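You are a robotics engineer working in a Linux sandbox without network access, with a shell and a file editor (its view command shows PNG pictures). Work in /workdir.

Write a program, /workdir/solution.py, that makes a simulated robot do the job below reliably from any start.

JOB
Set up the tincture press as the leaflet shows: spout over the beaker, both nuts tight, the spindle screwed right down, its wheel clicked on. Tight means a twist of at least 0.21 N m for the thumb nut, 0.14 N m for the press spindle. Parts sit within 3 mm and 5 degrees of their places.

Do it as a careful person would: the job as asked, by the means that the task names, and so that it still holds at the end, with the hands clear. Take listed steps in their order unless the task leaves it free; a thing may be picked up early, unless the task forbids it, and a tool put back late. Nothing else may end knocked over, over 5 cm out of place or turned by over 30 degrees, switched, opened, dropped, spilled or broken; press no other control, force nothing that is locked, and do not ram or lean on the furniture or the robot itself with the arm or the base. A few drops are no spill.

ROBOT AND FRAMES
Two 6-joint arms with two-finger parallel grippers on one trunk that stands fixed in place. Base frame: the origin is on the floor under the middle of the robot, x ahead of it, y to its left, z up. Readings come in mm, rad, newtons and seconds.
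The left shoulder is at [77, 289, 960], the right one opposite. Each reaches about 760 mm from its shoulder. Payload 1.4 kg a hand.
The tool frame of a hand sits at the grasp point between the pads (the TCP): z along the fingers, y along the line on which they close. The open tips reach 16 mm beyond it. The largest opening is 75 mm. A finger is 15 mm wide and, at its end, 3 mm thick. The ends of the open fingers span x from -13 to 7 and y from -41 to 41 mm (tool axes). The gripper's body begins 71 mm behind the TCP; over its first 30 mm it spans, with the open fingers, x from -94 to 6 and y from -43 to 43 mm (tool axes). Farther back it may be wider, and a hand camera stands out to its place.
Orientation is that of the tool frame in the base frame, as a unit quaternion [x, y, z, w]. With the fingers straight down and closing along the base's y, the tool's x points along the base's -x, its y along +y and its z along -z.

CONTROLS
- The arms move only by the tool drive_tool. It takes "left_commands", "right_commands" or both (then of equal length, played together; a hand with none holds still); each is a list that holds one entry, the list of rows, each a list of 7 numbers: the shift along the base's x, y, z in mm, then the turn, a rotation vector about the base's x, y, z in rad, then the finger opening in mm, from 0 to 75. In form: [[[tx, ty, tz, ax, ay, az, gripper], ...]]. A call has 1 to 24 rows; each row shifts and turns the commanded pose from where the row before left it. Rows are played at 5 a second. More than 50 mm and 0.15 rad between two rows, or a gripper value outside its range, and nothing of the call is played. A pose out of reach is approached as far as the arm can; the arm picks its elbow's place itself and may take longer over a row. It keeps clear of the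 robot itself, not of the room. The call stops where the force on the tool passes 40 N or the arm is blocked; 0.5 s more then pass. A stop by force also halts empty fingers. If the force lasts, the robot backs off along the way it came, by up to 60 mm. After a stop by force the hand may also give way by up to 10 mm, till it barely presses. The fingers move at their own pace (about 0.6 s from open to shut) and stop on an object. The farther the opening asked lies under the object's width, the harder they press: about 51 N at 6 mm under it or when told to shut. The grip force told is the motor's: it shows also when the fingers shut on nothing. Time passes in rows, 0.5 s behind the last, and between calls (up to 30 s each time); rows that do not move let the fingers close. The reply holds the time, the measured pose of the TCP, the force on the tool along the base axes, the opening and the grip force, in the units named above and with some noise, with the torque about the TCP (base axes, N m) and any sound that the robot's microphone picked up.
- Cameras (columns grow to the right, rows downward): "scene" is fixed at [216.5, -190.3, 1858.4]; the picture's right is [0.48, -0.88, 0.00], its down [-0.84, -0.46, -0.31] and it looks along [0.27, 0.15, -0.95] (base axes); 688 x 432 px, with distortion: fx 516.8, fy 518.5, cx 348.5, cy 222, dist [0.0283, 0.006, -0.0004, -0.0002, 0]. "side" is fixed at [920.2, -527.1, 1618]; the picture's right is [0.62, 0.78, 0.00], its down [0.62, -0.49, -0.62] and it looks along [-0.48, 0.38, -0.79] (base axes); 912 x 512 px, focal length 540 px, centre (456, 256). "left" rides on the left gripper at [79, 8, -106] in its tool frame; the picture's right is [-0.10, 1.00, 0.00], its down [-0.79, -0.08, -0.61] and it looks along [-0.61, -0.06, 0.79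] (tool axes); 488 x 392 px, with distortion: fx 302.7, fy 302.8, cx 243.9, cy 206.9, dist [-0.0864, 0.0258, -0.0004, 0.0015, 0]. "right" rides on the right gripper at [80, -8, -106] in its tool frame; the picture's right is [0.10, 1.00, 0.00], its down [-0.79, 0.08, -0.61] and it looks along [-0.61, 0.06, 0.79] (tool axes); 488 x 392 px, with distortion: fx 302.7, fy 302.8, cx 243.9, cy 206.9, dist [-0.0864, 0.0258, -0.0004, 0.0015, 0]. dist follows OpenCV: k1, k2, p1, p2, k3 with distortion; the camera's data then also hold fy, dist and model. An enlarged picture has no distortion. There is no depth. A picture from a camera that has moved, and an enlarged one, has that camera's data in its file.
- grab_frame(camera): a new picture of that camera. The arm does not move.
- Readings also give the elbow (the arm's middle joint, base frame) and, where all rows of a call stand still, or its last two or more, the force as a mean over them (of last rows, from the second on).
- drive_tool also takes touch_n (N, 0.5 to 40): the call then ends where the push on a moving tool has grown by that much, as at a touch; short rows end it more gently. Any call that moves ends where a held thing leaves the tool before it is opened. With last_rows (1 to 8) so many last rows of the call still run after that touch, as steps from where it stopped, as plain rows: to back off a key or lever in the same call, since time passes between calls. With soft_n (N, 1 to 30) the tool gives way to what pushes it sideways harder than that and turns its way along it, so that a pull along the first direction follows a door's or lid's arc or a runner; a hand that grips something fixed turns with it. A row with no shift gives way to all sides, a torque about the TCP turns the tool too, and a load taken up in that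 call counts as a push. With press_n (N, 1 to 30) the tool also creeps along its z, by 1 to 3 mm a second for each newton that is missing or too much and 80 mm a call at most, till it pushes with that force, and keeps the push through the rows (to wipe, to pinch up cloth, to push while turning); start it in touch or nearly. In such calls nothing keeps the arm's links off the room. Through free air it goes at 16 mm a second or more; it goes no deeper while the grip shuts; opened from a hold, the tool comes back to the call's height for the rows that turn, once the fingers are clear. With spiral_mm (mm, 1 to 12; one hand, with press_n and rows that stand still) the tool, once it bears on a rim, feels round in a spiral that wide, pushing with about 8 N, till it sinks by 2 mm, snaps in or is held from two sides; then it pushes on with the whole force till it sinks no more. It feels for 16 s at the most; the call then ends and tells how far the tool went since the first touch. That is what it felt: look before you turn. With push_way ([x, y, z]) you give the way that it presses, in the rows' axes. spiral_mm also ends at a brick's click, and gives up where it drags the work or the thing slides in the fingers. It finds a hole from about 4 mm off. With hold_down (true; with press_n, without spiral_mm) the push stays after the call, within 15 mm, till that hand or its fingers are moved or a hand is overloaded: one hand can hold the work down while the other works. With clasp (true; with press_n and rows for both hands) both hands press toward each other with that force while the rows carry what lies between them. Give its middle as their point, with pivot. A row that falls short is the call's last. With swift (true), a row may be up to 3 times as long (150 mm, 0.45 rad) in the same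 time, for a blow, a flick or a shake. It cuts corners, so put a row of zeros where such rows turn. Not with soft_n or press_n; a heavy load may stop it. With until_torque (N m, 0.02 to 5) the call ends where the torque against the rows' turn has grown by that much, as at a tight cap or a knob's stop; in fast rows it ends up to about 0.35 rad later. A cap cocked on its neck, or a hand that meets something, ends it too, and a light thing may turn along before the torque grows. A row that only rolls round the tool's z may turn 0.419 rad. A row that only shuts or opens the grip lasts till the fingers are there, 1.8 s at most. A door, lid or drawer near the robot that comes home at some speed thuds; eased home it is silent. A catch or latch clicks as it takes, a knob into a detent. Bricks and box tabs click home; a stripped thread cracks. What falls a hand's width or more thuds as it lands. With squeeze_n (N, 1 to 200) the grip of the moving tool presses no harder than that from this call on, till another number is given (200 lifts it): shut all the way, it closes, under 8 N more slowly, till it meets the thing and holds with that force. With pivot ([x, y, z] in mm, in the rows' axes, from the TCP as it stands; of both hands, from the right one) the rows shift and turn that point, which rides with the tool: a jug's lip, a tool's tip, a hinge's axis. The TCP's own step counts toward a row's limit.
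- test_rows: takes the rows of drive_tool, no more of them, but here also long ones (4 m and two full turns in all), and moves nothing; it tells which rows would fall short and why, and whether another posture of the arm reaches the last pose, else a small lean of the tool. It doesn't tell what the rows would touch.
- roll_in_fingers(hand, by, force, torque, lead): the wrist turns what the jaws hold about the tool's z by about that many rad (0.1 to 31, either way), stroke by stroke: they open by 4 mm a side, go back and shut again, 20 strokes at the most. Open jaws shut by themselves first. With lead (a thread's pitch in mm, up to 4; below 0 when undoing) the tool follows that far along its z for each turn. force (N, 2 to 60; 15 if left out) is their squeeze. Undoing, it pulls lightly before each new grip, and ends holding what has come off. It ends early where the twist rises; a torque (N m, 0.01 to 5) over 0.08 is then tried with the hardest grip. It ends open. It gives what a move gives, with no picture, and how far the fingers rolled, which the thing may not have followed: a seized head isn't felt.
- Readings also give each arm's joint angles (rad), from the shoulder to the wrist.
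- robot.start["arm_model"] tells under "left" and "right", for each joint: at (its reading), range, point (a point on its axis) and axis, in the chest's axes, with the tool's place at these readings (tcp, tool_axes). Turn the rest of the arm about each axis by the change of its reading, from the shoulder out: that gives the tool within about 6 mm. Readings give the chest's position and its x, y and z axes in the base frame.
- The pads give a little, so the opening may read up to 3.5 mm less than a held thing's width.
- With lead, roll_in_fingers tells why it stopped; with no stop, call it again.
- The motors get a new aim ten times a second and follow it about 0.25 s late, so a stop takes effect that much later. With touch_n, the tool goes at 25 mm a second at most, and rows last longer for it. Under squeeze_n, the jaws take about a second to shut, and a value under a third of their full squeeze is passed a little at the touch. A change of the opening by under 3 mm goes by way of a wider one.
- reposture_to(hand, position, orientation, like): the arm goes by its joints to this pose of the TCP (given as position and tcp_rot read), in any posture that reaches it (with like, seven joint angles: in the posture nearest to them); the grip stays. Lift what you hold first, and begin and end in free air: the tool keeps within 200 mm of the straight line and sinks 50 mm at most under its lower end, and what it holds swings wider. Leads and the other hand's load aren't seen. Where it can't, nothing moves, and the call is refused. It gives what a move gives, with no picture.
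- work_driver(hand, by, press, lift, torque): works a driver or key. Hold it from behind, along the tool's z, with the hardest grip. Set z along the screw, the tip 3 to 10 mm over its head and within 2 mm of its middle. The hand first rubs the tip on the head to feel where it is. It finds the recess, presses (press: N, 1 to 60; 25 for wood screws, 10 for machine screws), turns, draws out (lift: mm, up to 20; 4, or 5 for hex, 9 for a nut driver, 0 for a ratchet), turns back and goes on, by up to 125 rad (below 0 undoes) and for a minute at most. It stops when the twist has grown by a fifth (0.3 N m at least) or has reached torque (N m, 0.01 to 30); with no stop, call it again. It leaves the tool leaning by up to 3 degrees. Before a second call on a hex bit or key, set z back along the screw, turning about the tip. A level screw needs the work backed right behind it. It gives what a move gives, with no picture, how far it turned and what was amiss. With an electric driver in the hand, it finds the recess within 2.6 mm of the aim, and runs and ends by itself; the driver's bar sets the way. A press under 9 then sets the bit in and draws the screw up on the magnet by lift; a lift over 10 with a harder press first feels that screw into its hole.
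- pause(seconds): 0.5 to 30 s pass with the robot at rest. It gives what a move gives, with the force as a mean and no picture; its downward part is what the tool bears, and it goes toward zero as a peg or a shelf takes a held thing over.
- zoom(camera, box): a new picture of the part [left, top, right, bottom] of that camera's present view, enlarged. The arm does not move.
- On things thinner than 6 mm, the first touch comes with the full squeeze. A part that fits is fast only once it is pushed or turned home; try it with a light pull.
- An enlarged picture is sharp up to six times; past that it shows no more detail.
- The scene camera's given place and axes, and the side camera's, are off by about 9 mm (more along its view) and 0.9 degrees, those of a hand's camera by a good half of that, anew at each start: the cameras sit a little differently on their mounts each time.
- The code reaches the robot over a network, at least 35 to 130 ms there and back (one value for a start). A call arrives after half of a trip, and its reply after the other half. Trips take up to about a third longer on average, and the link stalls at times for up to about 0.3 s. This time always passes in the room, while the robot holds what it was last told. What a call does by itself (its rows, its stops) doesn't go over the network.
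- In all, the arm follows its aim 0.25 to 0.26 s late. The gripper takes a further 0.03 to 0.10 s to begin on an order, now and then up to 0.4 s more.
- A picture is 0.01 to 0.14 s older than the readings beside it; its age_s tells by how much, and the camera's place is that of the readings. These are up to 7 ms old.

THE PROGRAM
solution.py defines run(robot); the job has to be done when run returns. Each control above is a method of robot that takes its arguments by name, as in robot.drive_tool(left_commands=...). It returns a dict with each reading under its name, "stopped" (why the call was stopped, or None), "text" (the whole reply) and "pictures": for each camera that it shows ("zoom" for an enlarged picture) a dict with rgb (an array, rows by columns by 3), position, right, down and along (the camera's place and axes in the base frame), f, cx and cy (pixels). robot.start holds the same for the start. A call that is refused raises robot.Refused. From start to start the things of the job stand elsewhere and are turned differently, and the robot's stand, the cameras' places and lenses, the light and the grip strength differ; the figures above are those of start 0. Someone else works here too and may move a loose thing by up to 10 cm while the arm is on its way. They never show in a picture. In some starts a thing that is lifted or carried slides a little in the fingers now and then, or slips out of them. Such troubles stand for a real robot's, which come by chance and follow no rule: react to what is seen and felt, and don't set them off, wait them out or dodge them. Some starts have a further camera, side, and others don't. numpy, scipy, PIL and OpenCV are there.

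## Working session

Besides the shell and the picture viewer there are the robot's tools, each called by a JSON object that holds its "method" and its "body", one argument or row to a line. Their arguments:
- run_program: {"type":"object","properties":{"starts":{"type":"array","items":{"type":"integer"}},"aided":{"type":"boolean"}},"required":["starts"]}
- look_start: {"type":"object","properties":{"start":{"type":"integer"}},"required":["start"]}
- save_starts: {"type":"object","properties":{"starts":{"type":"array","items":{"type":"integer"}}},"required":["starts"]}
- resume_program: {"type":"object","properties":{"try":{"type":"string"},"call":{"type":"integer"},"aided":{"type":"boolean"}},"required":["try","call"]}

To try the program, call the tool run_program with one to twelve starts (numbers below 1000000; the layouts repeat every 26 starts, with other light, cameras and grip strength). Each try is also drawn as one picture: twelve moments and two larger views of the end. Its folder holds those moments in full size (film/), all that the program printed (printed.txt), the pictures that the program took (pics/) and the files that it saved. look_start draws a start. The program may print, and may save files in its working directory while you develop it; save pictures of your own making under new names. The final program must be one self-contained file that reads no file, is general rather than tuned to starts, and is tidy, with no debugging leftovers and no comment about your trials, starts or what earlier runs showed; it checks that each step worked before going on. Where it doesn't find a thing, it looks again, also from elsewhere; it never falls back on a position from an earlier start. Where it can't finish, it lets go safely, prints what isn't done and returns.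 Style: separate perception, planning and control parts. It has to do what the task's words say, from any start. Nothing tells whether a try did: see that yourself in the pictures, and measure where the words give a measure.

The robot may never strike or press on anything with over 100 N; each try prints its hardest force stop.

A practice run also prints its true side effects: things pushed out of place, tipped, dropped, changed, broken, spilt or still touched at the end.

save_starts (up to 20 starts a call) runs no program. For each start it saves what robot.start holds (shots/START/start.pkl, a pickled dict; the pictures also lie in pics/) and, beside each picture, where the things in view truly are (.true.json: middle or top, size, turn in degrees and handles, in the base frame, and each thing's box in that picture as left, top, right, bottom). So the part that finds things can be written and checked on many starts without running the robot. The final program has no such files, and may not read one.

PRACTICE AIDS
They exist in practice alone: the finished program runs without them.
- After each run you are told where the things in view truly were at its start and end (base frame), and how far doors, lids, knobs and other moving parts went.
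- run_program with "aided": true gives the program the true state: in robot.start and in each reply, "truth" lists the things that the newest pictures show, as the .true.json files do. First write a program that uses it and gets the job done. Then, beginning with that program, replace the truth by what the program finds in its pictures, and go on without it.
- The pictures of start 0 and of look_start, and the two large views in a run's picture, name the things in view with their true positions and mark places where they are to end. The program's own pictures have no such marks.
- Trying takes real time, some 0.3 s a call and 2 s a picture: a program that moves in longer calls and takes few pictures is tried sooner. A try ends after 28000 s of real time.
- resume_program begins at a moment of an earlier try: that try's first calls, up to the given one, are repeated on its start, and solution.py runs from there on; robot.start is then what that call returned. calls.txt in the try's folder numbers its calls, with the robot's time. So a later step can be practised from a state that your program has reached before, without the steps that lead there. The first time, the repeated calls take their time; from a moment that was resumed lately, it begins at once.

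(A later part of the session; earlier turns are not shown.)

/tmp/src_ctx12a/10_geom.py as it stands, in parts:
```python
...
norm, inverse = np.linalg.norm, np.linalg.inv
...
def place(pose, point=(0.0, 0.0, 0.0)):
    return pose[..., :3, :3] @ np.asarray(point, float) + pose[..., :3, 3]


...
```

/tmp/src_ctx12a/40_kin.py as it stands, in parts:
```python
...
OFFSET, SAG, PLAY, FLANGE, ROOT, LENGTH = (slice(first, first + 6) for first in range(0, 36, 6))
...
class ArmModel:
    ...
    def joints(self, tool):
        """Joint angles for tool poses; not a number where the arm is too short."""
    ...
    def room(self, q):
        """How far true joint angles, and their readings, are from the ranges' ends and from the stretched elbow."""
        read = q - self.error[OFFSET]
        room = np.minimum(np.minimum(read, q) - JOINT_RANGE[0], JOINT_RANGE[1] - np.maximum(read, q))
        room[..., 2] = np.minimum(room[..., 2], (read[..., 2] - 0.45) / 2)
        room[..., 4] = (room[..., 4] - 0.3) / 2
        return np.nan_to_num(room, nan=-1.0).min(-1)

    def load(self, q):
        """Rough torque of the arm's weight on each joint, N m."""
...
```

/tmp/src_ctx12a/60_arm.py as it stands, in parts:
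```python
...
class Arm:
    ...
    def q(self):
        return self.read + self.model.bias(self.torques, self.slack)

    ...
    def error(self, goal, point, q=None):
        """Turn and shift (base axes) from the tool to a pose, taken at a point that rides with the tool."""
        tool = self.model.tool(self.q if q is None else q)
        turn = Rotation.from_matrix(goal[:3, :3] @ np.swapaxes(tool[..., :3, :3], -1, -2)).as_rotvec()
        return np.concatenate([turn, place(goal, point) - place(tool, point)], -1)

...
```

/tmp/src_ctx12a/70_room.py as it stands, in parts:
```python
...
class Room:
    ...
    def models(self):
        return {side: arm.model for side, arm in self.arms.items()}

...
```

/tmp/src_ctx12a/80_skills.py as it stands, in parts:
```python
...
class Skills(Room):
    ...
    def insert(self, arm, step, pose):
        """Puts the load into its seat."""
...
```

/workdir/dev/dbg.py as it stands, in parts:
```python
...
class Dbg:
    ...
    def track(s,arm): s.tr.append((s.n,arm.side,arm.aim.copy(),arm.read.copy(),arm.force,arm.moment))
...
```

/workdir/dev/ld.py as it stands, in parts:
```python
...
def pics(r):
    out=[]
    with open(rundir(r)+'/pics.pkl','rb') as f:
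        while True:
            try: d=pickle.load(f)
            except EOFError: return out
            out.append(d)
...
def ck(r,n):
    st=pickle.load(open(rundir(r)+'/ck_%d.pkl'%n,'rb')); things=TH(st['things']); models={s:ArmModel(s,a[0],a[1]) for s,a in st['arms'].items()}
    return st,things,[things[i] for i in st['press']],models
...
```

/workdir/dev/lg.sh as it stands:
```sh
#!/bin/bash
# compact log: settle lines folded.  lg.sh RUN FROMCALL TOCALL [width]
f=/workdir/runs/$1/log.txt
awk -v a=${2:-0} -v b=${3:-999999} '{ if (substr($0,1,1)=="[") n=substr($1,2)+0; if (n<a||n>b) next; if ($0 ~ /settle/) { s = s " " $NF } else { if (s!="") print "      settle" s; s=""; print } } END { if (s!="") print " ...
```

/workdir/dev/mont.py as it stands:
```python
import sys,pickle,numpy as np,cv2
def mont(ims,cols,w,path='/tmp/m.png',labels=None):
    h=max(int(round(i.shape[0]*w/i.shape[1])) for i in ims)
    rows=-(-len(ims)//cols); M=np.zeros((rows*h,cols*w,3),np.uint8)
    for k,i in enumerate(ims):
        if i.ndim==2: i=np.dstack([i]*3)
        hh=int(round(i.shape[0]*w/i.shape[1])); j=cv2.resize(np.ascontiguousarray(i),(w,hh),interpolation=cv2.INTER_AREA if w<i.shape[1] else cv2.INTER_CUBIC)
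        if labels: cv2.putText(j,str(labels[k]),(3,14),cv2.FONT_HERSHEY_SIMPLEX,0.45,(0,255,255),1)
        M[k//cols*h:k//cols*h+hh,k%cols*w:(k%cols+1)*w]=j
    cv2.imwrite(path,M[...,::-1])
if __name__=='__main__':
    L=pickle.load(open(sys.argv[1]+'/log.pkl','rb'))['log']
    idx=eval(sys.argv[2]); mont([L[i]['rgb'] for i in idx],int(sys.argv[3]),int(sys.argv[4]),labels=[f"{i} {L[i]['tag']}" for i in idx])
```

View /tmp/m.png

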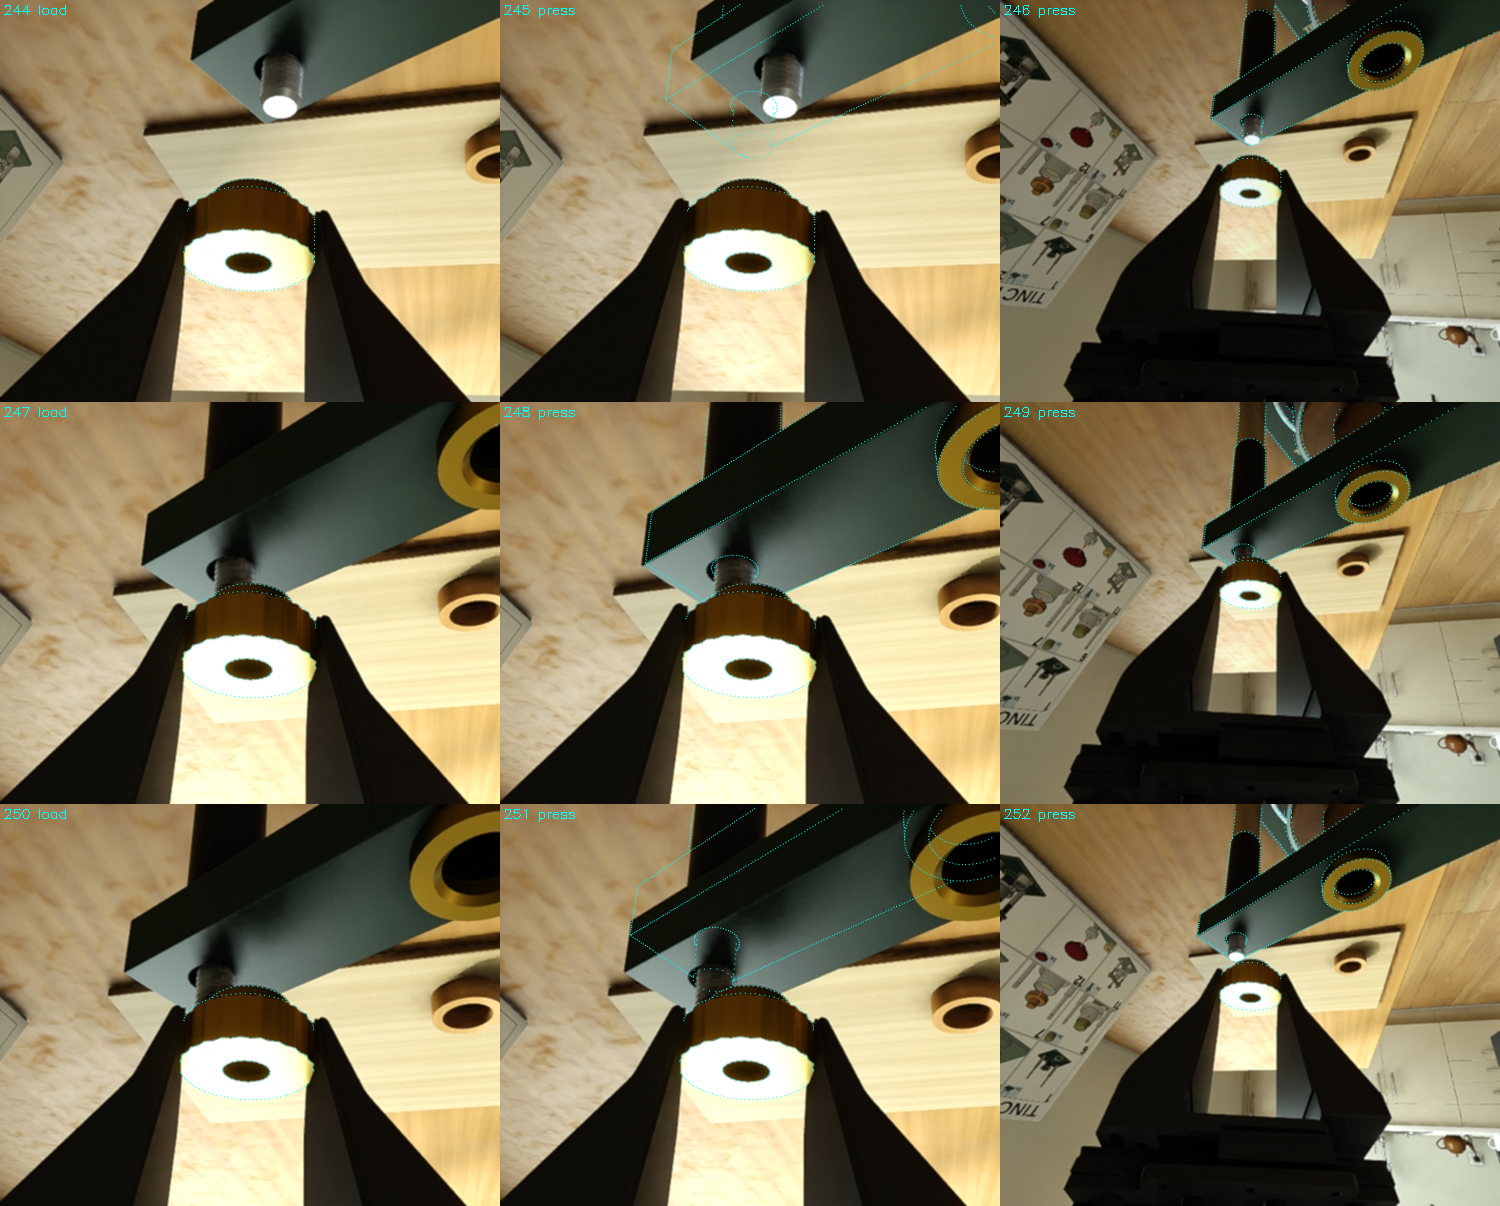

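```bash
cd /workdir; ls runs/038_start109/pics | tail -14; for f in $(ls runs/038_start109/pics/*.json | tail -8); do echo $f; cat $f | tr -d '\n ' | cut -c1-400; echo; done; cat src/40_kin.py | head -120
```

```text
944_zoom.json
944_zoom.png
950_zoom.json
950_zoom.png
956_zoom.json
956_zoom.png
963_zoom.json
963_zoom.png
971_zoom.json
971_zoom.png
977_zoom.json
977_zoom.png
984_zoom.json
984_zoom.png
runs/038_start109/pics/938_zoom.json
{"position":[466.5,-292.7,1018.2],"right":[-0.9052,-0.4204,0.063],"down":[-0.2012,0.5543,0.8076],"along":[-0.3744,0.7183,-0.5864],"f":640.0,"cx":252.0,"cy":264.5,"age_s":0.12}

runs/038_start109/pics/944_zoom.json
{"position":[467.1,-293.7,1017.4],"right":[-0.907,-0.417,0.0591],"down":[-0.2031,0.5559,0.806],"along":[-0.369,0.7191,-0.5889],"f":643.9,"cx":248.8,"cy":259.4,"age_s":0.124}

runs/038_start109/pics/950_zoom.json
{"position":[467.5,-293.0,1015.8],"right":[-0.9051,-0.4208,0.0614],"down":[-0.2029,0.5542,0.8073],"along":[-0.3737,0.7182,-0.5869],"f":636.9,"cx":248.7,"cy":258.6,"age_s":0.101}

runs/038_start109/pics/956_zoom.json
{"position":[467.5,-292.5,1015.5],"right":[-0.9056,-0.4193,0.064],"down":[-0.2002,0.5557,0.807],"along":[-0.3739,0.7179,-0.5872],"f":636.6,"cx":250.9,"cy":263.1,"age_s":0.125}

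runs/038_start109/pics/963_zoom.json
{"position":[466.9,-293.2,1014.5],"right":[-0.9065,-0.4185,0.0562],"down":[-0.2064,0.5553,0.8056],"along":[-0.3683,0.7187,-0.5898],"f":637.2,"cx":246.5,"cy":258.8,"age_s":0.126}

runs/038_start109/pics/971_zoom.json
{"position":[466.8,-293.7,1014.2],"right":[-0.9067,-0.4172,0.0621],"down":[-0.2007,0.5563,0.8064],"along":[-0.3709,0.7187,-0.5881],"f":640.8,"cx":252.0,"cy":259.0,"age_s":0.103}

runs/038_start109/pics/977_zoom.json
{"position":[466.8,-295.1,1014.3],"right":[-0.9063,-0.4182,0.0611],"down":[-0.2038,0.559,0.8037],"along":[-0.3702,0.716,-0.5919],"f":650.1,"cx":253.3,"cy":255.4,"age_s":0.113}

runs/038_start109/pics/984_zoom.json
{"position":[465.0,-289.5,1014.5],"right":[-0.9031,-0.4253,0.0594],"down":[-0.2094,0.5569,0.8037],"along":[-0.3749,0.7134,-0.5921],"f":639.7,"cx":256.5,"cy":266.7,"age_s":0.121}

# ======================================================================================
# Planning: the arm's model and its calibration
# ======================================================================================

JOINT_RANGE = np.array([[-2.583, -1.536, 0.035, -1.536, 0.035, -2.059], [3.019, 2.059, 3.054, 1.536, 3.107, 2.059]])
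UPPER_ARM, FOREARM_BACK, FOREARM, WRIST, HAND = 264.0, 60.0, 245.0, 74.0, (44.0, 0.0, 166.3)
SHOULDER_HEIGHT, WRIST_MOTOR = 960.0, (-70.0, 0.0, 0.0)

# What is calibrated: the joints' offsets, their sag for each N m and their play, the seat of the hand
# and that of the arm (each a turn and a shift), and the lengths of three links.
OFFSET, SAG, PLAY, FLANGE, ROOT, LENGTH = (slice(first, first + 6) for first in range(0, 36, 6))
USUAL_ERROR = np.r_[np.zeros(6), np.array([0, 0.8, 1.5, 6, 5, 0, 2.5, 0, 0, 0, 1, 1]) / 1000, np.zeros(15)]
ERROR_DOUBT = np.r_[0.02, 0.03, 0.03, 0.04, 0.06, 0.06, np.array([0, 1.5, 2, 4, 4, 0, 1, 0, 0, 0, 1, 1]) / 1000,
                    0.004, 0.004, 0, 1.5, 1.5, 2.5, 0.005, 0.012, 0, 5, 3, 2, 1.5, 1.5, 1.5]
FITTED = np.diag(ERROR_DOUBT)[ERROR_DOUBT > 0]


# Balls (x, y, z, radius) in tool axes that the robot keeps away from its own body.
GUARDED = np.array([(x, y, z, r) for y in (-36, 36) for x, z, r in
                    ((-2, 10, 6), (-25, -15, 10), (-5, -55, 14), (-80, -65, 16), (-44, -80, 16))]
                   + [(-44, 0, -120, 26), (20, 0, -122, 8), (55, 0, -122, 8), (85, 0, -120, 12), (-44, 0, -185, 40)])
OPEN_HAND = hand_balls(75)


def rod_distance(points, a, b):
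    """Distances of sets of points from the straight pieces between a and b."""
    a, way = np.asarray(a)[..., None, :], np.subtract(b, a)[..., None, :]
    along = np.clip(((points - a) * way).sum(-1) / (way * way).sum(-1), 0, 1)
    return norm(points - a - along[..., None] * way, axis=-1)


class ArmModel:
    """Kinematics of one arm with a given error, and the place of the camera on its hand.

    barred holds the postures in which the arm was stopped, and failed a grip for each time that it failed with it.
    """

    def __init__(self, side, error, mount=None, barred=(), failed=()):
        self.side, self.error, self.mount, self.barred, self.failed = side, error, mount, list(barred), list(failed)
        self.sign = 1 if side == 'right' else -1
        self.root = shift(60, -300 * self.sign, SHOULDER_HEIGHT) @ motion(error[ROOT])
        self.flange = spin('x', -self.sign * np.pi / 2) @ shift(*HAND) @ motion(error[FLANGE])
        self.upper_arm, self.forearm, self.wrist = error[LENGTH] + (UPPER_ARM, FOREARM, WRIST)

    def with_error(self, error):
        return ArmModel(self.side, error, self.mount, self.barred, self.failed)

    def links(self, q):
        """Frames at the shoulder, the elbow, the two wrist joints and the tool."""
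        q = np.moveaxis(np.asarray(q), -1, 0)
        shoulder = self.root @ spin('z', self.sign * q[0]) @ shift(20) @ spin('y', q[1])
        elbow = shoulder @ shift(z=self.upper_arm) @ spin('y', q[2])
        pitch = elbow @ shift(-FOREARM_BACK, 0, self.forearm) @ spin('y', q[3])
        wrist = pitch @ shift(z=self.wrist) @ spin('x', self.sign * q[4])
        return shoulder, elbow, pitch, wrist, wrist @ spin('y', q[5]) @ self.flange

    def tool(self, q):
        return self.links(q)[-1]

    def jacobian(self, q):
        """The tool's turn and shift, in base axes, for each rad of each joint."""
        tool, others = self.tool(q), self.tool(q + 1e-4 * np.eye(6))
        turns = Rotation.from_matrix(others[:, :3, :3] @ tool[:3, :3].T).as_rotvec()
        return np.c_[turns, place(others) - place(tool)].T / 1e-4

    def joints(self, tool):
        """Joint angles for tool poses; not a number where the arm is too short."""
        local = inverse(self.root) @ tool @ inverse(self.flange)
        x, y, z = np.moveaxis(local[..., :3, 3], -1, 0)
        azimuth = np.arctan2(y, x)
        local = spin('z', -azimuth) @ local
        roll_axis = local[..., :3, 1] * self.sign
        swing = np.arccos(np.clip(self.sign * roll_axis[..., 1], -1, 1))
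        pitch = np.arctan2(roll_axis[..., 0], roll_axis[..., 2]) % (2 * np.pi)
        rest = spin('x', -self.sign * swing) @ spin('y', -pitch) @ local
        roll = np.arctan2(-rest[..., 2, 0], rest[..., 0, 0])
        out, up = np.hypot(x, y) - 20 - self.wrist * np.sin(pitch), z - self.wrist * np.cos(pitch)
        upper, lower = self.upper_arm, np.hypot(FOREARM_BACK, self.forearm)
        cosine = (out ** 2 + up ** 2 - upper ** 2 - lower ** 2) / (2 * upper * lower)
        bend = np.arccos(np.where(abs(cosine) < 1, cosine, np.nan))
        lift = np.arctan2(out, up) - np.arctan2(lower * np.sin(bend), upper + lower * cosine)
        elbow = bend + np.arctan2(FOREARM_BACK, self.forearm)
        return np.stack([self.sign * azimuth, lift, elbow, pitch - lift - elbow, swing, roll], -1)

    def nearest_joints(self, tool):
        """Joint angles within the ranges for tool poses; where a range ends, the place counts more than the turn."""
        limits, aim = JOINT_RANGE + [[0.01], [-0.01]] + self.error[OFFSET], tool
        for _ in range(4):
            q = np.clip(self.joints(aim), *limits)
            aim = shift(*np.moveaxis(place(tool) - place(self.tool(q)), -1, 0)) @ aim
        return q

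    def room(self, q):
        """How far true joint angles, and their readings, are from the ranges' ends and from the stretched elbow."""
        read = q - self.error[OFFSET]
        room = np.minimum(np.minimum(read, q) - JOINT_RANGE[0], JOINT_RANGE[1] - np.maximum(read, q))
        room[..., 2] = np.minimum(room[..., 2], (read[..., 2] - 0.45) / 2)
        room[..., 4] = (room[..., 4] - 0.3) / 2
        return np.nan_to_num(room, nan=-1.0).min(-1)

    def load(self, q):
        """Rough torque of the arm's weight on each joint, N m."""
        shoulder, elbow, pitch, wrist, tool = self.links(q)
        masses = ((1.2, (place(shoulder) + place(elbow)) / 2), (0.9, (place(elbow) + place(pitch)) / 2),
                  (0.45, place(wrist)), (0.8, place(tool, (-44, 0, -110))))
        axes = shoulder[..., :3, 1], elbow[..., :3, 1], pitch[..., :3, 1], self.sign * wrist[..., :3, 0]
        torque = np.zeros(np.shape(q))
        for k, (frame, axis) in enumerate(zip((shoulder, elbow, pitch, wrist), axes)):
            moment = sum(mass * (where - place(frame)) for mass, where in masses[k:])
            torque[..., k + 1] = (np.cross(moment, -9.81e-3 * UP) * axis).sum(-1)
        return torque

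    def bias(self, load, slack):
        """True minus read joint angles; slack (-1 to 1) tells which way each joint last took up its play."""
        return self.error[OFFSET] + self.error[SAG] * load - self.error[PLAY] * slack

    def balls(self, q):
        """Centres and radii of balls round the wrist and the forearm."""
        frames = self.links(q)
        elbow, pitch, wrist = (place(frame) for frame in frames[1:4])
```

```bash
cd /workdir; cat dev/build.py; cat dev/ld.py | head -60
```

```text
import sys,glob,re
final='--final' in sys.argv
src=''.join(open(f).read() for f in sorted(glob.glob('/workdir/src/*.py')))
if final:
    src=''.join(l for l in src.splitlines(True) if '#DBG' not in l).rstrip('\n')+'\n'
else:
    src+='\n'+open('/workdir/dev/dbg.py').read()
    for a in sys.argv[1:]: src+='\n'+(open(a).read() if a.endswith('.py') else a+'\n')
open('/workdir/solution.py','w').write(src); compile(src,'solution.py','exec'); print(len(src.splitlines()),'lines')
import glob,pickle,sys,os,time,json
sys.path.insert(0,'/workdir/dev')
NODBG=1
exec(''.join(open(f).read() for f in sorted(glob.glob('/workdir/src/*.py'))))
from mont import mont
np.set_printoptions(suppress=True,linewidth=200,precision=2)
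class _N:
    def __getattr__(s,k): return lambda *a,**k:None
D=_N()
def rundir(r):
    return r if os.path.isdir(str(r)) else '/workdir/runs/%s'%r if os.path.isdir('/workdir/runs/%s'%r) else sorted(glob.glob('/workdir/runs/%s*'%r))[-1]
def pics(r):
    out=[]
    with open(rundir(r)+'/pics.pkl','rb') as f:
        while True:
            try: d=pickle.load(f)
            except EOFError: return out
            out.append(d)
def P(d): return Picture(cv2.imdecode(d['jpg'],1),d['focal'],d['centre'],d['pose'],d['mount'],d['opening'])
def TH(l): return [Thing(k,p) for k,p in l]
def overlay(pic,things,hiders=(),k=2,col=(0,255,255),im=None):
    if im is None: im=cv2.resize(pic.rgb,None,fx=k,fy=k,interpolation=cv2.INTER_CUBIC)
    if things:
        u=np.round((pic.pixels(visible_edges(pic,things,hiders,spacing=4)[0])+.5)*k-.5).astype(int)
        for x,y in u: im[max(y-1,0):y+1,max(x-1,0):x+1]=col
    return im
def show(r,idx,cols=3,w=488,raw=False):
    L=pics(r); idx=[i for i in idx if i<len(L)]
    mont([overlay(P(L[i]),[] if raw else TH(L[i]['things']),TH(L[i]['hiders'])) for i in idx],cols,w,labels=['%d %s'%(i,L[i]['tag']) for i in idx])
def ck(r,n):
    st=pickle.load(open(rundir(r)+'/ck_%d.pkl'%n,'rb')); things=TH(st['things']); models={s:ArmModel(s,a[0],a[1]) for s,a in st['arms'].items()}
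    return st,things,[things[i] for i in st['press']],models
if __name__=='__main__':
    a=sys.argv; show(a[1],eval(a[2]),int(a[3]) if len(a)>3 else 3,int(a[4]) if len(a)>4 else 488,len(a)>5)
```

```bash
cd /workdir; export OMP_NUM_THREADS=1; cat dev/dbg.py; cat > /tmp/a.py <<'E'
import sys; sys.path.insert(0,'/workdir/dev')
from ld import *
r='038_start109'
L=pics(r); st,things,press,models=ck(r,945); m=models['right']
for i in range(238,253):
    d=L[i]; tool=d['pose']@inverse(d['mount']); q=m.joints(tool)
    print(i,d['tag'],place(tool),q,q-m.error[OFFSET],m.room(q[None]))
print(m.error[OFFSET])
E
python3 /tmp/a.py
```

```text
import pickle, time, sys, os
class Dbg:
    def __init__(s): s.n=0; s.k=0; s.t0=time.time(); s.rec=[]; s.tr=[]; s.f=open('log.txt','w'); s.t=0; s.tc={}
    def call(s,name,args,reply):
        s.n+=1; s.args=args; s.t=reply.get('t',s.t); s.last=reply; s.tc[name]=s.tc.get(name,0)+1
        if 'truth' in reply and reply['truth']: s.truth=reply['truth']
        if reply.get('stopped'): s.p('STOP',name,reply['stopped'])
    def p(s,*a):
        a=[np.round(x,1) if isinstance(x,np.ndarray) else ('%.2f'%x if isinstance(x,float) else x) for x in a]
        print('[%d t%.0f r%.0f]'%(s.n,s.t,time.time()-s.t0),*a,file=s.f,flush=True)
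    def track(s,arm): s.tr.append((s.n,arm.side,arm.aim.copy(),arm.read.copy(),arm.force,arm.moment))
    def pic(s,tag,picture,things,hiders=(),**extra):
        s.k+=1
        d=dict(tag=tag,n=s.n,jpg=cv2.imencode('.png',picture.rgb)[1],focal=picture.focal,centre=picture.centre+.5,pose=picture.pose,mount=picture.mount,opening=picture.opening,
               things=[(t.kind,t.pose.copy()) for t in things],hiders=[(t.kind,t.pose.copy()) for t in hiders],truth=getattr(s,'truth',None),**extra)
        with open('pics.pkl','ab') as f: pickle.dump(d,f)
        return '#%d'%(s.k-1)
    def save(s,job,tag):
        st=job.state(); pickle.dump(st,open('ck_%d.pkl'%s.n,'wb')); s.p('CHECKPOINT',tag,s.n); pickle.dump(s.tr,open('track.pkl','wb'))
np.set_printoptions(suppress=True,linewidth=200)
D=Dbg() if 'NODBG' not in globals() else None
238 screw [ 430.51 -192.69  938.09] [ 0.29  0.47  1.39  1.3   1.31 -1.59] [ 0.28  0.48  1.39  1.38  1.31 -1.63] [0.16]
239 press [ 430.93 -191.45  972.69] [ 0.29  0.44  1.29  1.34  1.31 -1.35] [ 0.28  0.45  1.3   1.42  1.31 -1.39] [0.11]
240 press [ 430.93 -191.45  972.69] [ 0.29  0.44  1.29  1.34  1.31 -1.35] [ 0.28  0.45  1.3   1.42  1.31 -1.39] [0.11]
241 placed [ 430.93 -191.45  972.69] [ 0.29  0.44  1.29  1.34  1.31 -1.35] [ 0.28  0.45  1.3   1.42  1.31 -1.39] [0.11]
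242 nut [ 464.1  -358.26  810.1 ] [-0.12  0.45  2.04  0.14  1.63  0.09] [-0.13  0.46  2.04  0.22  1.63  0.05] [0.59]
243 load [ 464.35 -358.1   795.33] [-0.12  0.49  2.05  0.09  1.62  0.09] [-0.14  0.5   2.05  0.17  1.62  0.04] [0.59]
244 load [ 550.21 -138.28  961.7 ] [ 0.26  0.94  0.53  1.35  1.15 -0.9 ] [ 0.24  0.95  0.54  1.44  1.15 -0.95] [0.04]
245 press [ 550.21 -138.28  961.7 ] [ 0.26  0.94  0.53  1.35  1.15 -0.9 ] [ 0.24  0.95  0.54  1.44  1.15 -0.95] [0.04]
246 press [ 550.21 -138.28  961.7 ] [ 0.26  0.94  0.53  1.35  1.15 -0.9 ] [ 0.24  0.95  0.54  1.44  1.15 -0.95] [0.04]
247 load [ 551.39 -140.19  953.43] [ 0.26  0.99  0.47  1.39  1.16 -0.91] [ 0.24  1.    0.48  1.47  1.16 -0.96] [0.01]
248 press [ 551.39 -140.19  953.43] [ 0.26  0.99  0.47  1.39  1.16 -0.91] [ 0.24  1.    0.48  1.47  1.16 -0.96] [0.01]
249 press [ 551.39 -140.19  953.43] [ 0.26  0.99  0.47  1.39  1.16 -0.91] [ 0.24  1.    0.48  1.47  1.16 -0.96] [0.01]
250 load [ 551.43 -140.19  964.91] [ 0.26  0.88  0.63  1.28  1.16 -0.91] [ 0.24  0.9   0.64  1.37  1.16 -0.96] [0.09]
251 press [ 551.43 -140.19  964.91] [ 0.26  0.88  0.63  1.28  1.16 -0.91] [ 0.24  0.9   0.64  1.37  1.16 -0.96] [0.09]
252 press [ 551.43 -140.19  964.91] [ 0.26  0.88  0.63  1.28  1.16 -0.91] [ 0.24  0.9   0.64  1.37  1.16 -0.96] [0.09]
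[ 0.01 -0.01 -0.01 -0.08 -0.    0.05]
```

```bash
cd /workdir; export OMP_NUM_THREADS=1; cat > /tmp/a.py <<'E'
import sys,glob,pickle,numpy as np
np.set_printoptions(suppress=True,linewidth=200,precision=1)
A=[]
for f in glob.glob('/workdir/runs/03[478]_*/track.pkl'):
    for n,s,aim,read,F,M in pickle.load(open(f,'rb')): A.append(np.r_[read[2],(aim-read)*1e3,read[3]])
A=np.array(A)
for lo,hi in zip([0,.5,.6,.7,.8,.9,1,1.1,1.2,1.5],[.5,.6,.7,.8,.9,1,1.1,1.2,1.5,3.2]):
    m=(A[:,0]>=lo)&(A[:,0]<hi)
    if m.sum(): print(lo,hi,m.sum(),'med',np.median(abs(A[m,1:7]),0),'p90',np.percentile(abs(A[m,1:7]),90,axis=0))
E
python3 /tmp/a.py; dev/lg.sh 038_start109 56 190 200 | grep -v "^ *settle\|check \|load\|inspect\|between\|width" | head -70
```

```text
0 0.5 15 med [ 0.6  5.3 14.4 12.4  1.8  4.1] p90 [ 2.  26.  41.3 24.9  6.   8. ]
0.5 0.6 6 med [2.  3.1 8.6 6.7 2.4 3. ] p90 [ 3.9 22.6 38.  17.6 20.2  8.5]
0.6 0.7 20 med [ 4.1  9.1 11.2  8.5  6.   5.5] p90 [ 6.6 23.2 31.2 22.2 12.1 10.7]
0.7 0.8 107 med [ 2.1 14.  11.   7.2  5.8  4.4] p90 [ 5.6 26.  29.2 19.2 14.9  9.5]
0.8 0.9 226 med [ 2.1 14.   9.9  6.7  5.2  5.3] p90 [ 6.2 23.8 29.5 18.1 12.3 10.6]
0.9 1 399 med [ 1.9 14.3  9.5  6.7  5.9  5.1] p90 [ 6.2 23.2 28.2 22.1 13.  12.7]
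1 1.1 661 med [ 1.6 13.7  7.5  5.8  4.5  5.2] p90 [ 5.8 22.5 18.7 15.5 10.7 13.1]
1.1 1.2 805 med [ 1.9 13.9  7.6  6.6  5.4  5.6] p90 [ 6.4 22.7 21.4 17.7 11.3 13.7]
1.2 1.5 1914 med [ 1.7 13.4  6.9  5.9  4.9  5.8] p90 [ 6.1 21.4 17.9 17.2 13.1 17. ]
1.5 3.2 2524 med [ 2.5 11.2  6.9  6.6  4.   4.3] p90 [ 8.  18.9 15.5 18.4 11.  12.8]
[56 t124] sight right 0.61 [-6.3 -2. -1. -0.7 0. -0.9] #14
[56 t124] cal right [9.0, -7.8, -7.9, -79.7, -0.6, 43.3, 0.0, 0.5, 0.0, 9.5, 6.0, 0.0, 3.1, 0.0, 0.0, 0.0, 0.7, 0.6, 2.4, 0.8, 0.0, 1.1, 0.5, -1.5, 1.3, 5.6, 0.0, -2.0, -3.0, 0.7, 0.3, -0.6, -0.8] [58
[56 t124] CHECKPOINT surveyed 56 cpu 134
[56 t124] transfer bar to [543.2 -362.1 748.] lean 0.00
[56 t124] take bar right cost 3.89 tilt -0.00 open 48 back [0. 0. 45.]
[68 t153] down [541. -362. 759.2] [-17.4 2.2 -2.5 -0.1 -2.5 0.7]
[71 t157] transfer strainer to [493.3 236.6 748.] lean 0.00
[73 t166] take strainer left cost 2.53 tilt -0.00 open 65 back [0. 0. 45.]
[74 t167] reset aim True [0.1 1.3 -0.4 0.4 0.9 -2.]
[87 t193] down [488.9 236.8 760.1] [12.1 -15.4 -1.7 3.5 3.1 0.5]
[92 t205] drag right [-103.9 -60. 0.] from [587.6 -70.3 740.] -146.59 to [497.3 -141. 740.] -160.15
[93 t206] reset aim True [0.1 0.6 0.2 -0.5 -0.1 0.]
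[96 t213] press 0.58 1 drift [1.5 1.6 -2.5 0.7 0.7 2.1] ['#21']
[99 t222] dragged [-18.5 1.2 -0.4] [14.3 9.6 -14.] [-17.3 -10. 7.]
[116 t243] reset aim True [1.5 -0.3 1.5 -1.2 0.4 -0.1]
[119 t251] sight left 0.58 [4.4 1.9 3.4 -1.6 2.2 0.1] #23
[122 t261] sight left 0.61 [3.7 -2.9 -0.7 1.6 -0.2 -0.2] #24
[125 t272] reset aim True [0.1 -0.9 0.4 -0.8 -1.1 0.]
[127 t277] sight right 0.58 [-1. -2.3 1.3 -0.1 -2. 0.7] #25
[130 t287] sight right 0.65 [-0.9 -6.6 -4.9 0.9 -2.7 0.8] #26
[130 t287] CHECKPOINT base 130 cpu 169
[130 t287] take beaker right cost 1.06 tilt -0.00 open 62 back [0. 0. 45.]
[137 t301] bring 2.03 0.00
[141 t308] press 0.50 1 drift [-4.4 4. 0.4 0.8 -1.3 2.3] ['#30', '#31']
[143 t310] hover [9.8 -1.7 49.9 -0.7 0.2 7.6]
[144 t311] entered [2.7 3.2 4.9 -0.7 0.8 -1.3]
[145 t312] lowered [4.1 3.7 2.9 -0.6 0.6 -1.3] [-6.2 -4.3 2.1]
[147 t312] press 0.51 1 drift [-6.5 -3.7 -1.5 0.5 -0.7 1.3] ['#33', '#34']
[147 t312] inserted [6.6 7. 4.9 -0.2 0.1 -0.4]
[152 t316] press 0.53 1 drift [-4.9 1.1 -0.8 0.7 -1. 1.9] ['#35', '#36']
[152 t316] placed 0.89 [1.9 -10.4 0.1 -0. 0.5 -1.] #37
[152 t316] DONE beaker in its ring want [462.3 -97.6 774.8]
[152 t316] CHECKPOINT beaker 152 cpu 172
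[154 t330] take strainer left cost 1.78 tilt -30.00 open 65 back [0. 0. 45.]
[155 t330] reset aim True [0.7 1.1 -0.6 0.4 1.4 -1.8]
[165 t345] bring 5.16 0.00
[169 t350] press 0.57 1 drift [3.7 -3.6 3.6 -0.1 1.9 0.6] ['#41', '#42']
[172 t354] hover [5.2 -2. 7.3 0.9 0.6 18.4]
[173 t355] entered [4.6 -5. 3.5 0.2 -0.4 6.2]
[174 t356] lowered [-1.2 1.6 1.7 -1.3 -1.6 0.1] [5.7 -5.2 2.7]
[176 t356] press 0.49 4 drift [2.4 -1.7 1.4 -0.4 1.2 0.7] ['#44', '#45']
[176 t356] inserted [4. -5.4 3.8 -1. -0.8 0.]
[179 t359] press 0.48 4 drift [4.5 -2.4 3.9 -1. 1.5 1.4] ['#47', '#48']
[179 t359] centred [7. -9.7 1.7 0.3 0.1 0.2]
[184 t363] press 0.52 1 drift [3.5 -3.6 3.5 -1. 1.7 1.1] ['#49', '#50']
[184 t363] placed 0.74 [0.7 0.2 -0. 0.2 0.1 0.1] #51
[184 t363] DONE strainer on the beaker want [462.3 -97.5 793.]
[184 t363] CHECKPOINT strainer 184 cpu 181
[184 t363] transfer pan to [455.5 40.2 740.] lean 0.00
[184 t363] take pan left cost 5.39 tilt -45.00 open 19.50 back [0. 0. 45.]
```

```bash
cd /workdir; sed -n 1,330p src/50_plan.py
```

```text
# ======================================================================================
# Planning: clearance, paths, grasps
# ======================================================================================

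TRUNK = Thing('trunk', np.eye(4))
TRUNK_HULLS = [box_corners(*SHELF), box_corners((-95, -35, 850), (-25, 35, 1520)),
               box_corners((-70, -75, 1440), (40, 75, 1520))]
FAR = 50.0


def clearance(things, centres, radii, floor_grace=0.0):
    """Least gap (FAR at most) between each set of balls and the things or the table."""
    radii = np.broadcast_to(radii, centres.shape[:-1])
    gaps = centres[..., 2] - radii - TABLE + floor_grace
    for thing in things:
        near = norm(centres - thing.middle, axis=-1) < thing.shape.radius + radii + FAR
        if near.any():
            gap = thing.shape.distance(apply(inverse(thing.pose), centres[near])) - radii[near]
            gaps[near] = np.minimum(gaps[near], gap + floor_grace * (thing.kind == 'board'))
    return np.minimum(gaps.min(-1), FAR)


def arm_clearance(model, q, things, opening, load=None, floor_grace=0.0):
    """Clearance of the hand, the forearm and a load (a thing in tool axes) for an array of joint angles.

    The robot's own body is known exactly, so a small gap to it counts as a large one.
    """
    balls = hand_balls(opening)
    if load is not None:
        points = apply(load.pose, load.shape.creases(8.0)[0])
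        balls = np.vstack([balls, np.c_[points, np.ones(len(points))]])
    centres, radii = model.balls(q)
    centres = np.concatenate([apply(model.tool(q), balls[:, :3]), centres], -2)
    return np.minimum(clearance(things, centres, np.r_[balls[:, 3], radii], floor_grace), 20 + 4 * model.body_gap(q))


JOINT_SWEEP = np.array([450.0, 450.0, 350.0, 250.0, 200.0, 110.0])


def sweep(a, b):
    """A measure of the way between two postures, roughly in mm."""
    return norm((a - b) * JOINT_SWEEP, axis=-1)


def via_postures(model, start, goal):
    """Postures over, between and behind two others, through which a path may lead."""
    vias = []
    for q in (start, (start + goal) / 2, goal):
        tool = model.tool(q)
        inward = (place(model.root) - place(tool)) * [1, 1, 0]
        for rise, pull in itertools.product((0, 30, 60, 110, 170, 240), (0, 50, 120)):
            vias.append(model.joints(shift(*(rise * UP + pull * inward / norm(inward))) @ tool))
        for rise, back in itertools.product((0, 40), (40, 90)):
            vias.append(model.joints(shift(z=rise) @ tool @ shift(z=-back)))
        for posture in ((-0.2, 1.7, 1.3), (0.1, 1.2, 1.2), (-0.5, 1.6, 1.3), (-0.2, 1.3, 1.0)):
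            vias.append(np.r_[q[0], posture, np.pi / 2, q[5]])
    vias = np.array(vias)
    return vias[model.room(vias) > 0.03]


def plan_path(model, start, goal, gap_of, margin):
    """Joint angles to pass on the way to goal, so that gap_of stays over margin, or failing that over less."""
    ends = np.array([start, goal])
    end_places, end_gaps = place(model.tool(ends)), gap_of(ends)
    nodes = np.vstack([ends, via_postures(model, start, goal)])
    lengths = sweep(nodes[:, None], nodes) + 30

    @cache
    def kept(first, last):
        """The margin that the straight way between two nodes keeps; near the two ends less is asked."""
        a, b = nodes[first], nodes[last]
        q = a + (b - a) * np.linspace(0, 1, 2 + int(sweep(a, b) / 14))[:, None]
        away = norm(place(model.tool(q))[:, None] - end_places, axis=-1)
        gaps = gap_of(q)
        for posture in model.barred[-4:]:
            if sweep(ends, posture).min() > 60:
                gaps = np.minimum(gaps, sweep(q, posture) / 2 - 10)
        return gaps[gaps < (end_gaps - 2 + 0.2 * np.maximum(away - 15, 0)).min(1)].min(initial=FAR)

    if kept(0, 1) >= margin:
        return [goal]
    node_gaps = gap_of(nodes)
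    for least in (margin, margin * 0.6, 8.0, 4.0):
        usable = {1, *np.flatnonzero(node_gaps >= min(least, end_gaps.min() + 3))}
        queue, done = [(0.0, 0.0, 0, ())], set()
        while queue:
            _, length, node, route = heapq.heappop(queue)
            if node in done or (route and kept(route[-1], node) < least):
                continue
            if node == 1:
                return list(nodes[[*route[1:], 1]])
            done.add(node)
            for other in usable - done:
                total = length + lengths[node, other]
                heapq.heappush(queue, (total + lengths[other, 1] * (other != 1), total, other, (*route, node)))
    raise Setback('there is no free way for the arm')


def view_postures(model, target, things, enough):
    """Free postures in which the hand's camera has a point in view; far ones only where near ones are not enough."""
    away, found = target - place(model.root), []
    for nearest, farthest, tilts in ((230, 380, (-0.2, 1.1)), (300, 480, (-0.5, 1.1)), (400, 600, (-0.7, 1.1))):
        low, high = (-1.5, -0.5, tilts[0], nearest), (1.5, 0.5, tilts[1], farthest)
        yaw, roll, tilt, distance = np.random.default_rng(0).uniform(low, high, (3000, 4)).T
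        tools = spin('z', np.arctan2(-away[1], -away[0]) + yaw) @ spin('x', roll) @ spin('y', np.pi + tilt)
        tools[:, :3, 3] = target - place(tools @ model.mount @ shift(0, -0.3 * distance, distance))
        q = model.joints(tools)
        q = q[model.room(q) > 0.12][:300]
        found += list(q[arm_clearance(model, q, things, 75) >= FAR - 5] if len(q) else q)
        if len(found) >= enough:
            break
    return np.array(found)


def plan_view(models, target, things):
    """(side, posture) for the steepest look at a point on the table from not too near; or None."""
    views = [(side, q) for side, model in models.items() for q in view_postures(model, target, things, 0)]

    def steepness(view):
        line = place(models[view[0]].tool(view[1]) @ models[view[0]].mount) - target
        return line[2] / norm(line) + norm(line) / 2000

    return max(views, key=steepness, default=None)


def plan_base_views(model, base, things, count):
    """Postures from which to look at the base, chosen so that they tell the most about the arm's errors."""
    q = view_postures(model, place(base @ SIGHT_POINT), things, 60)
    if not len(q):
        return []
    load, slack = model.load(q), np.random.default_rng(0).choice([-1.0, 1.0], q.shape)
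    seen = q, load, slack, inverse(model.tool(q + model.bias(load, slack)) @ model.mount) @ base
    columns = [sighting_errors(model.with_error(model.error + 0.01 * step), base, *seen) for step in FITTED]
    columns += [sighting_errors(model, base @ step, *seen) for step in (shift(x=0.25), shift(y=0.25), spin('z', 0.001))]
    jacobians = np.stack(columns, -1) * 100
    gains = np.swapaxes(jacobians, 1, 2) @ jacobians
    known, chosen = np.eye(len(columns)), []
    for _ in range(min(count, len(q))):
        chosen.append(np.linalg.slogdet(known + gains)[1].argmax())
        known += gains[chosen[-1]]
    return list(q[chosen])


class Grip:
    """A way to hold a part: the tool's poses in the part's frame (alike by symmetry), and the width held."""

    def __init__(self, tools, width, cost):
        self.tools, self.width, self.cost = tools, width, cost


def symmetries(kind):
    return yaws({'pan': 1, 'bar': 2, 'wheel': WHEEL_TIPS}.get(kind, 24))


def pinch(depth, tilt):
    """The tool over a frame whose y is the closing line, with the pads' middle at depth below it."""
    return shift(z=-depth) @ spin('y', np.pi + tilt) @ shift(0.42 * depth - 2, 0, depth - FINGERTIP)


# For round parts: width, upper end of the zone to be held, and depth of the pads' middle below that.
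ROUND_GRIPS = {'beaker': (44, 42, 8), 'strainer': (47, 23, 4), 'basket': (58, 56, 8), 'pouch': (47, 44, 7),
               'ram': (21.6, 34, 8), 'sleeve': (19.8, 54, 9), 'nut': (29.6, 16, 5.5), 'spindle': (27.4, 56.8, 5.5),
               'wheel': (55.6, 27.5, 10)}
TALL_AND_PLAIN, LOW_GRIP_TOP = ('beaker', 'basket', 'pouch', 'sleeve'), 30
TILTS = 0, 12, 24, 34, 45, -15, -30
FAR_TILTS = TILTS + (-45, -58)
ALL_TILTS = FAR_TILTS + (55, 65, -70) + tuple(sign * tilt for tilt in range(80, 181, 14) for sign in (1, -1))


@cache
def grips(kind, tilts=TILTS):
    """The ways to hold a part that the hand's shape allows, with the hand at these tilts (degrees) to it."""
    if kind in ROUND_GRIPS:
        width, top, depth = ROUND_GRIPS[kind]
        sites = [(shift(z=top), depth, width, 0.0)]
        sites += [(shift(z=LOW_GRIP_TOP), depth, width, 3.0)] * (kind in TALL_AND_PLAIN and tilts != TILTS)
    elif kind == 'bar':
        sites = [(shift(z=BAR_TOP), 5.5, 30, 0.0), (shift(z=BAR_TOP), 3.5, 30, 5.0)]
    else:
        sites = [(shift(0, -56, 22.2) @ spin('z', turn), 6, 18.6, 0.0) for turn in (np.pi / 2, -np.pi / 2)]
        sites += [(spin('z', np.radians(where)) @ shift(0, 41.25, 23) @ spin('z', turn), 5, 1.5, 2.0)
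                  for where in (-105, -90, -75, -15, 0, 15, 75, 90, 105) for turn in (0, np.pi)]
    found = []
    for (site, depth, width, cost), tilt in itertools.product(sites, np.radians(tilts)):
        tool = site @ pinch(depth - 1.3 * (width < 5 and tilt < -0.3), tilt)
        balls = hand_balls(width + 10)
        if (SHAPES[kind].distance(apply(tool, balls[:, :3])) - balls[:, 3]).min() > 1:
            found.append(Grip(symmetries(kind) @ tool, width, cost))
    if kind == 'bar' and tilts != TILTS:
        found += [Grip(symmetries(kind) @ bush_pinch(turn, tilt), 26, 8.0)
                  for turn in np.radians((60, 90, 120)) for tilt in np.radians((-20, -35, -48))]
    return found


def grip_cost(model, grip):
    return grip.cost + 3 * model.failed.count(grip)


def bush_pinch(turn, tilt):
    """The tool with the front corners of its fingertips down on the bar, on either side of the bush."""
    return shift(z=BAR_TOP + 1) @ spin('z', turn) @ spin('y', np.pi + tilt) @ shift(-4.5, 0, 0.5 - FINGERTIP)


# With its elbow bent less than this, the arm is stiff and clumsy.
SUPPLE_ELBOW = 1.0


def stance_costs(model, tools, things, opening, backs, strict=True):
    """Cost of bringing the tool to each pose along a straight way (infinite where it can't be done).

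    backs holds the shift from each pose to the beginning of its way. A strict plan keeps some room
    in hand for what is measured later.
    """
    backs = np.broadcast_to(backs, tools[:, :3, 3].shape)
    q = model.joints(np.stack([shift(*(backs * part).T) @ tools for part in (0, 0.25, 0.55, 1)], 1))
    room = model.room(q).min(1)
    costs = np.full(len(tools), np.inf)
    ok = room > (0.05 if strict else 0.015)
    if ok.any():
        gap = arm_clearance(model, q[ok], things, opening, floor_grace=4.0).min(1)
        elbow, swing, roll = q[ok, 0][:, [2, 4, 5]].T
        posture = (25 * np.maximum(0.2 - room[ok], 0) + 8 * np.maximum(SUPPLE_ELBOW - elbow, 0)
                   + 0.3 * roll ** 2 + (swing - np.pi / 2) ** 2)
        costs[ok] = np.where(gap > (1.5 if strict else -1), posture + 30 / np.maximum(gap, 1), np.inf)
    return costs


class Pick:
    """A grasp on a part where it stands: the tool in the part's frame, the way back from it, the opening."""

    def __init__(self, grip, tool, back, opening, cost):
        self.grip, self.tool, self.back, self.opening, self.cost = grip, tool, back, opening, cost


def shelf_costs(model, part, tools, backs):
    """Costs of the robot's shelf hiding the part from the hand's camera, or being in its way as it is lifted."""
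    if shelf_distance(part.middle) > 140:
        return 0.0
    sight, skin = past_shelf(part.middle, place(tools @ model.mount)), apply(part.pose, part.shape.skin[::3])
    gaps = np.min([shelf_distance(skin + share * backs[:, None]).min(1) for share in (0.15, 0.4, 1)], 0)
    return np.where(sight > 7, (np.maximum(30 - sight, 0) ** 2 + 3 * np.maximum(15 - gaps, 0) ** 2) / 36, np.inf)


def best_pick(model, part, grip, things, near=None):
    """The cheapest way to take the part with this grip, if possible turned like the tool pose near; or None."""
    tools, best = part.pose @ grip.tools, None
    detours = 0.0 if near is None else 12 * norm(as_vector(inverse(near) @ tools)[:, :3], axis=1)
    upward, axial = np.tile(UP, (len(tools), 1)), -tools[:, :3, 2]
    for way, way_cost in ((upward, 0.0), (axial, 0.5)):
        backs = way * 45 / np.maximum(way[:, 2:], 0.6)
        extra = way_cost + detours + shelf_costs(model, part, tools, backs)
        for spare, spare_cost in ((18, 0.0), (9, 4.0)):
            opening = min(grip.width + spare, 75.0)
            costs = stance_costs(model, tools, things, opening, backs, near is None) + spare_cost + extra
            k = costs.argmin()
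            if costs[k] < (best.cost if best else np.inf):
                best = Pick(grip, grip.tools[k], backs[k], opening, costs[k])
            if best and best.cost < way_cost + 6:
                return best
    return best


RELEASE_SPARE = 9.0


def best_put(model, kind, tool_in_part, width, goal, rise, things, strict=True):
    """The cheapest of the part's like poses at goal, reached from rise mm above: (cost, pose)."""
    poses = goal @ symmetries(kind)
    costs = stance_costs(model, poses @ tool_in_part, things, min(width + RELEASE_SPARE, 75), rise * UP, strict)
    return costs.min(), poses[costs.argmin()]


def best_stroke(model, tool_in_part, width, goal, rise, things, strict):
    """The longest clockwise turn that the hand can give a part at goal: (pose at its beginning, angle)."""
    step = 2 * np.pi / 48
    poses = goal @ spin('z', -step * np.arange(48))
    free = stance_costs(model, poses @ tool_in_part, things, min(width + RELEASE_SPARE, 75), rise * UP, strict) < np.inf
    free &= model.joints(poses @ tool_in_part)[:, 2] > SUPPLE_ELBOW - (0.1 if strict else 0.3)
    lengths = [np.argmin(np.r_[np.roll(free, -first), False]) for first in range(48)]
    first, length = int(np.argmax(lengths)), max(lengths) - 1
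    spare = max(0, length - 24) // 2
    return poses[(first + spare) % 48], max(0, min(length, 24)) * step


class Step:
    """One part's place on the base, and how it gets there.

    entry: how far above its seat the part meets what it goes into; release: how far above its seat
    it is let go; torque and pitch: what makes it tight and its thread, if it is screwed.
    """

    def __init__(self, name, kind, seat, entry, release=0.0, torque=0.0, pitch=0.0):
        self.name, self.kind, self.seat = name, kind, shift(*seat)
        self.entry, self.release, self.torque, self.pitch = entry, release, torque, pitch


STEPS = [Step('beaker in its ring', 'beaker', (0, RING_Y, BEAKER_SEAT), 3.5),
         Step('strainer on the beaker', 'strainer', (0, RING_Y, 41.5), 14.2),
         Step('pan on the pedestal', 'pan', (0, POST_Y, PAN_SEAT), 5),
         Step('basket in the pan', 'basket', (0, POST_Y, 80), 7.2),
         Step('pouch in the basket', 'pouch', (0, POST_Y, 80), 56, release=35),
         Step('ram on the pouch', 'ram', (0, POST_Y, 124), 12),
         Step('first sleeve on its post', 'sleeve', (POST_X, POST_Y, SHOULDER), POST_TOP - SHOULDER),
         Step('second sleeve on its post', 'sleeve', (-POST_X, POST_Y, SHOULDER), POST_TOP - SHOULDER),
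         Step('bar on the posts', 'bar', (0, POST_Y, BAR_SEAT), POST_TOP - BAR_SEAT),
         Step('first nut tight', 'nut', (POST_X, POST_Y, BAR_SEAT + BAR_TOP), 11.4, torque=0.21, pitch=1.5),
         Step('second nut tight', 'nut', (-POST_X, POST_Y, BAR_SEAT + BAR_TOP), 11.4, torque=0.21, pitch=1.5),
         Step('spindle screwed down', 'spindle', (0, POST_Y, 158), 24.8, torque=0.14, pitch=4.0),
         Step('wheel clicked on', 'wheel', (0, POST_Y, 214.8), 10.2)]
HOVER = 12.0


def put_at(model, step, seat, tool_in_part, width, things, strict=True):
    """How the hand can do a step with this hold on the part: (cost, pose of the seated part, stroke's angle)."""
    goal, rise = shift(z=step.release) @ seat, step.entry - step.release + HOVER
    if step.torque:
        pose, stroke = best_stroke(model, tool_in_part, width, goal, rise, things, True)
        if stroke < 1.5 and not strict:
            pose, stroke = best_stroke(model, tool_in_part, width, goal, rise, things, False)
        return (20 / stroke if stroke > (1.2 if strict else 0.8) else np.inf), pose, stroke
    cost, pose = best_put(model, step.kind, tool_in_part, width, goal, rise, things, strict)
    return cost, shift(z=-step.release) @ pose, 0.0


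def finishing_grips(models, step, seat, things):
    """(cost, side, grip) for each way in which an arm can do a step."""
    found = []
    for (side, model), grip in itertools.product(models.items(), grips(step.kind)):
        cost = put_at(model, step, seat, grip.tools[0], grip.width, things)[0]
        if cost < np.inf:
```

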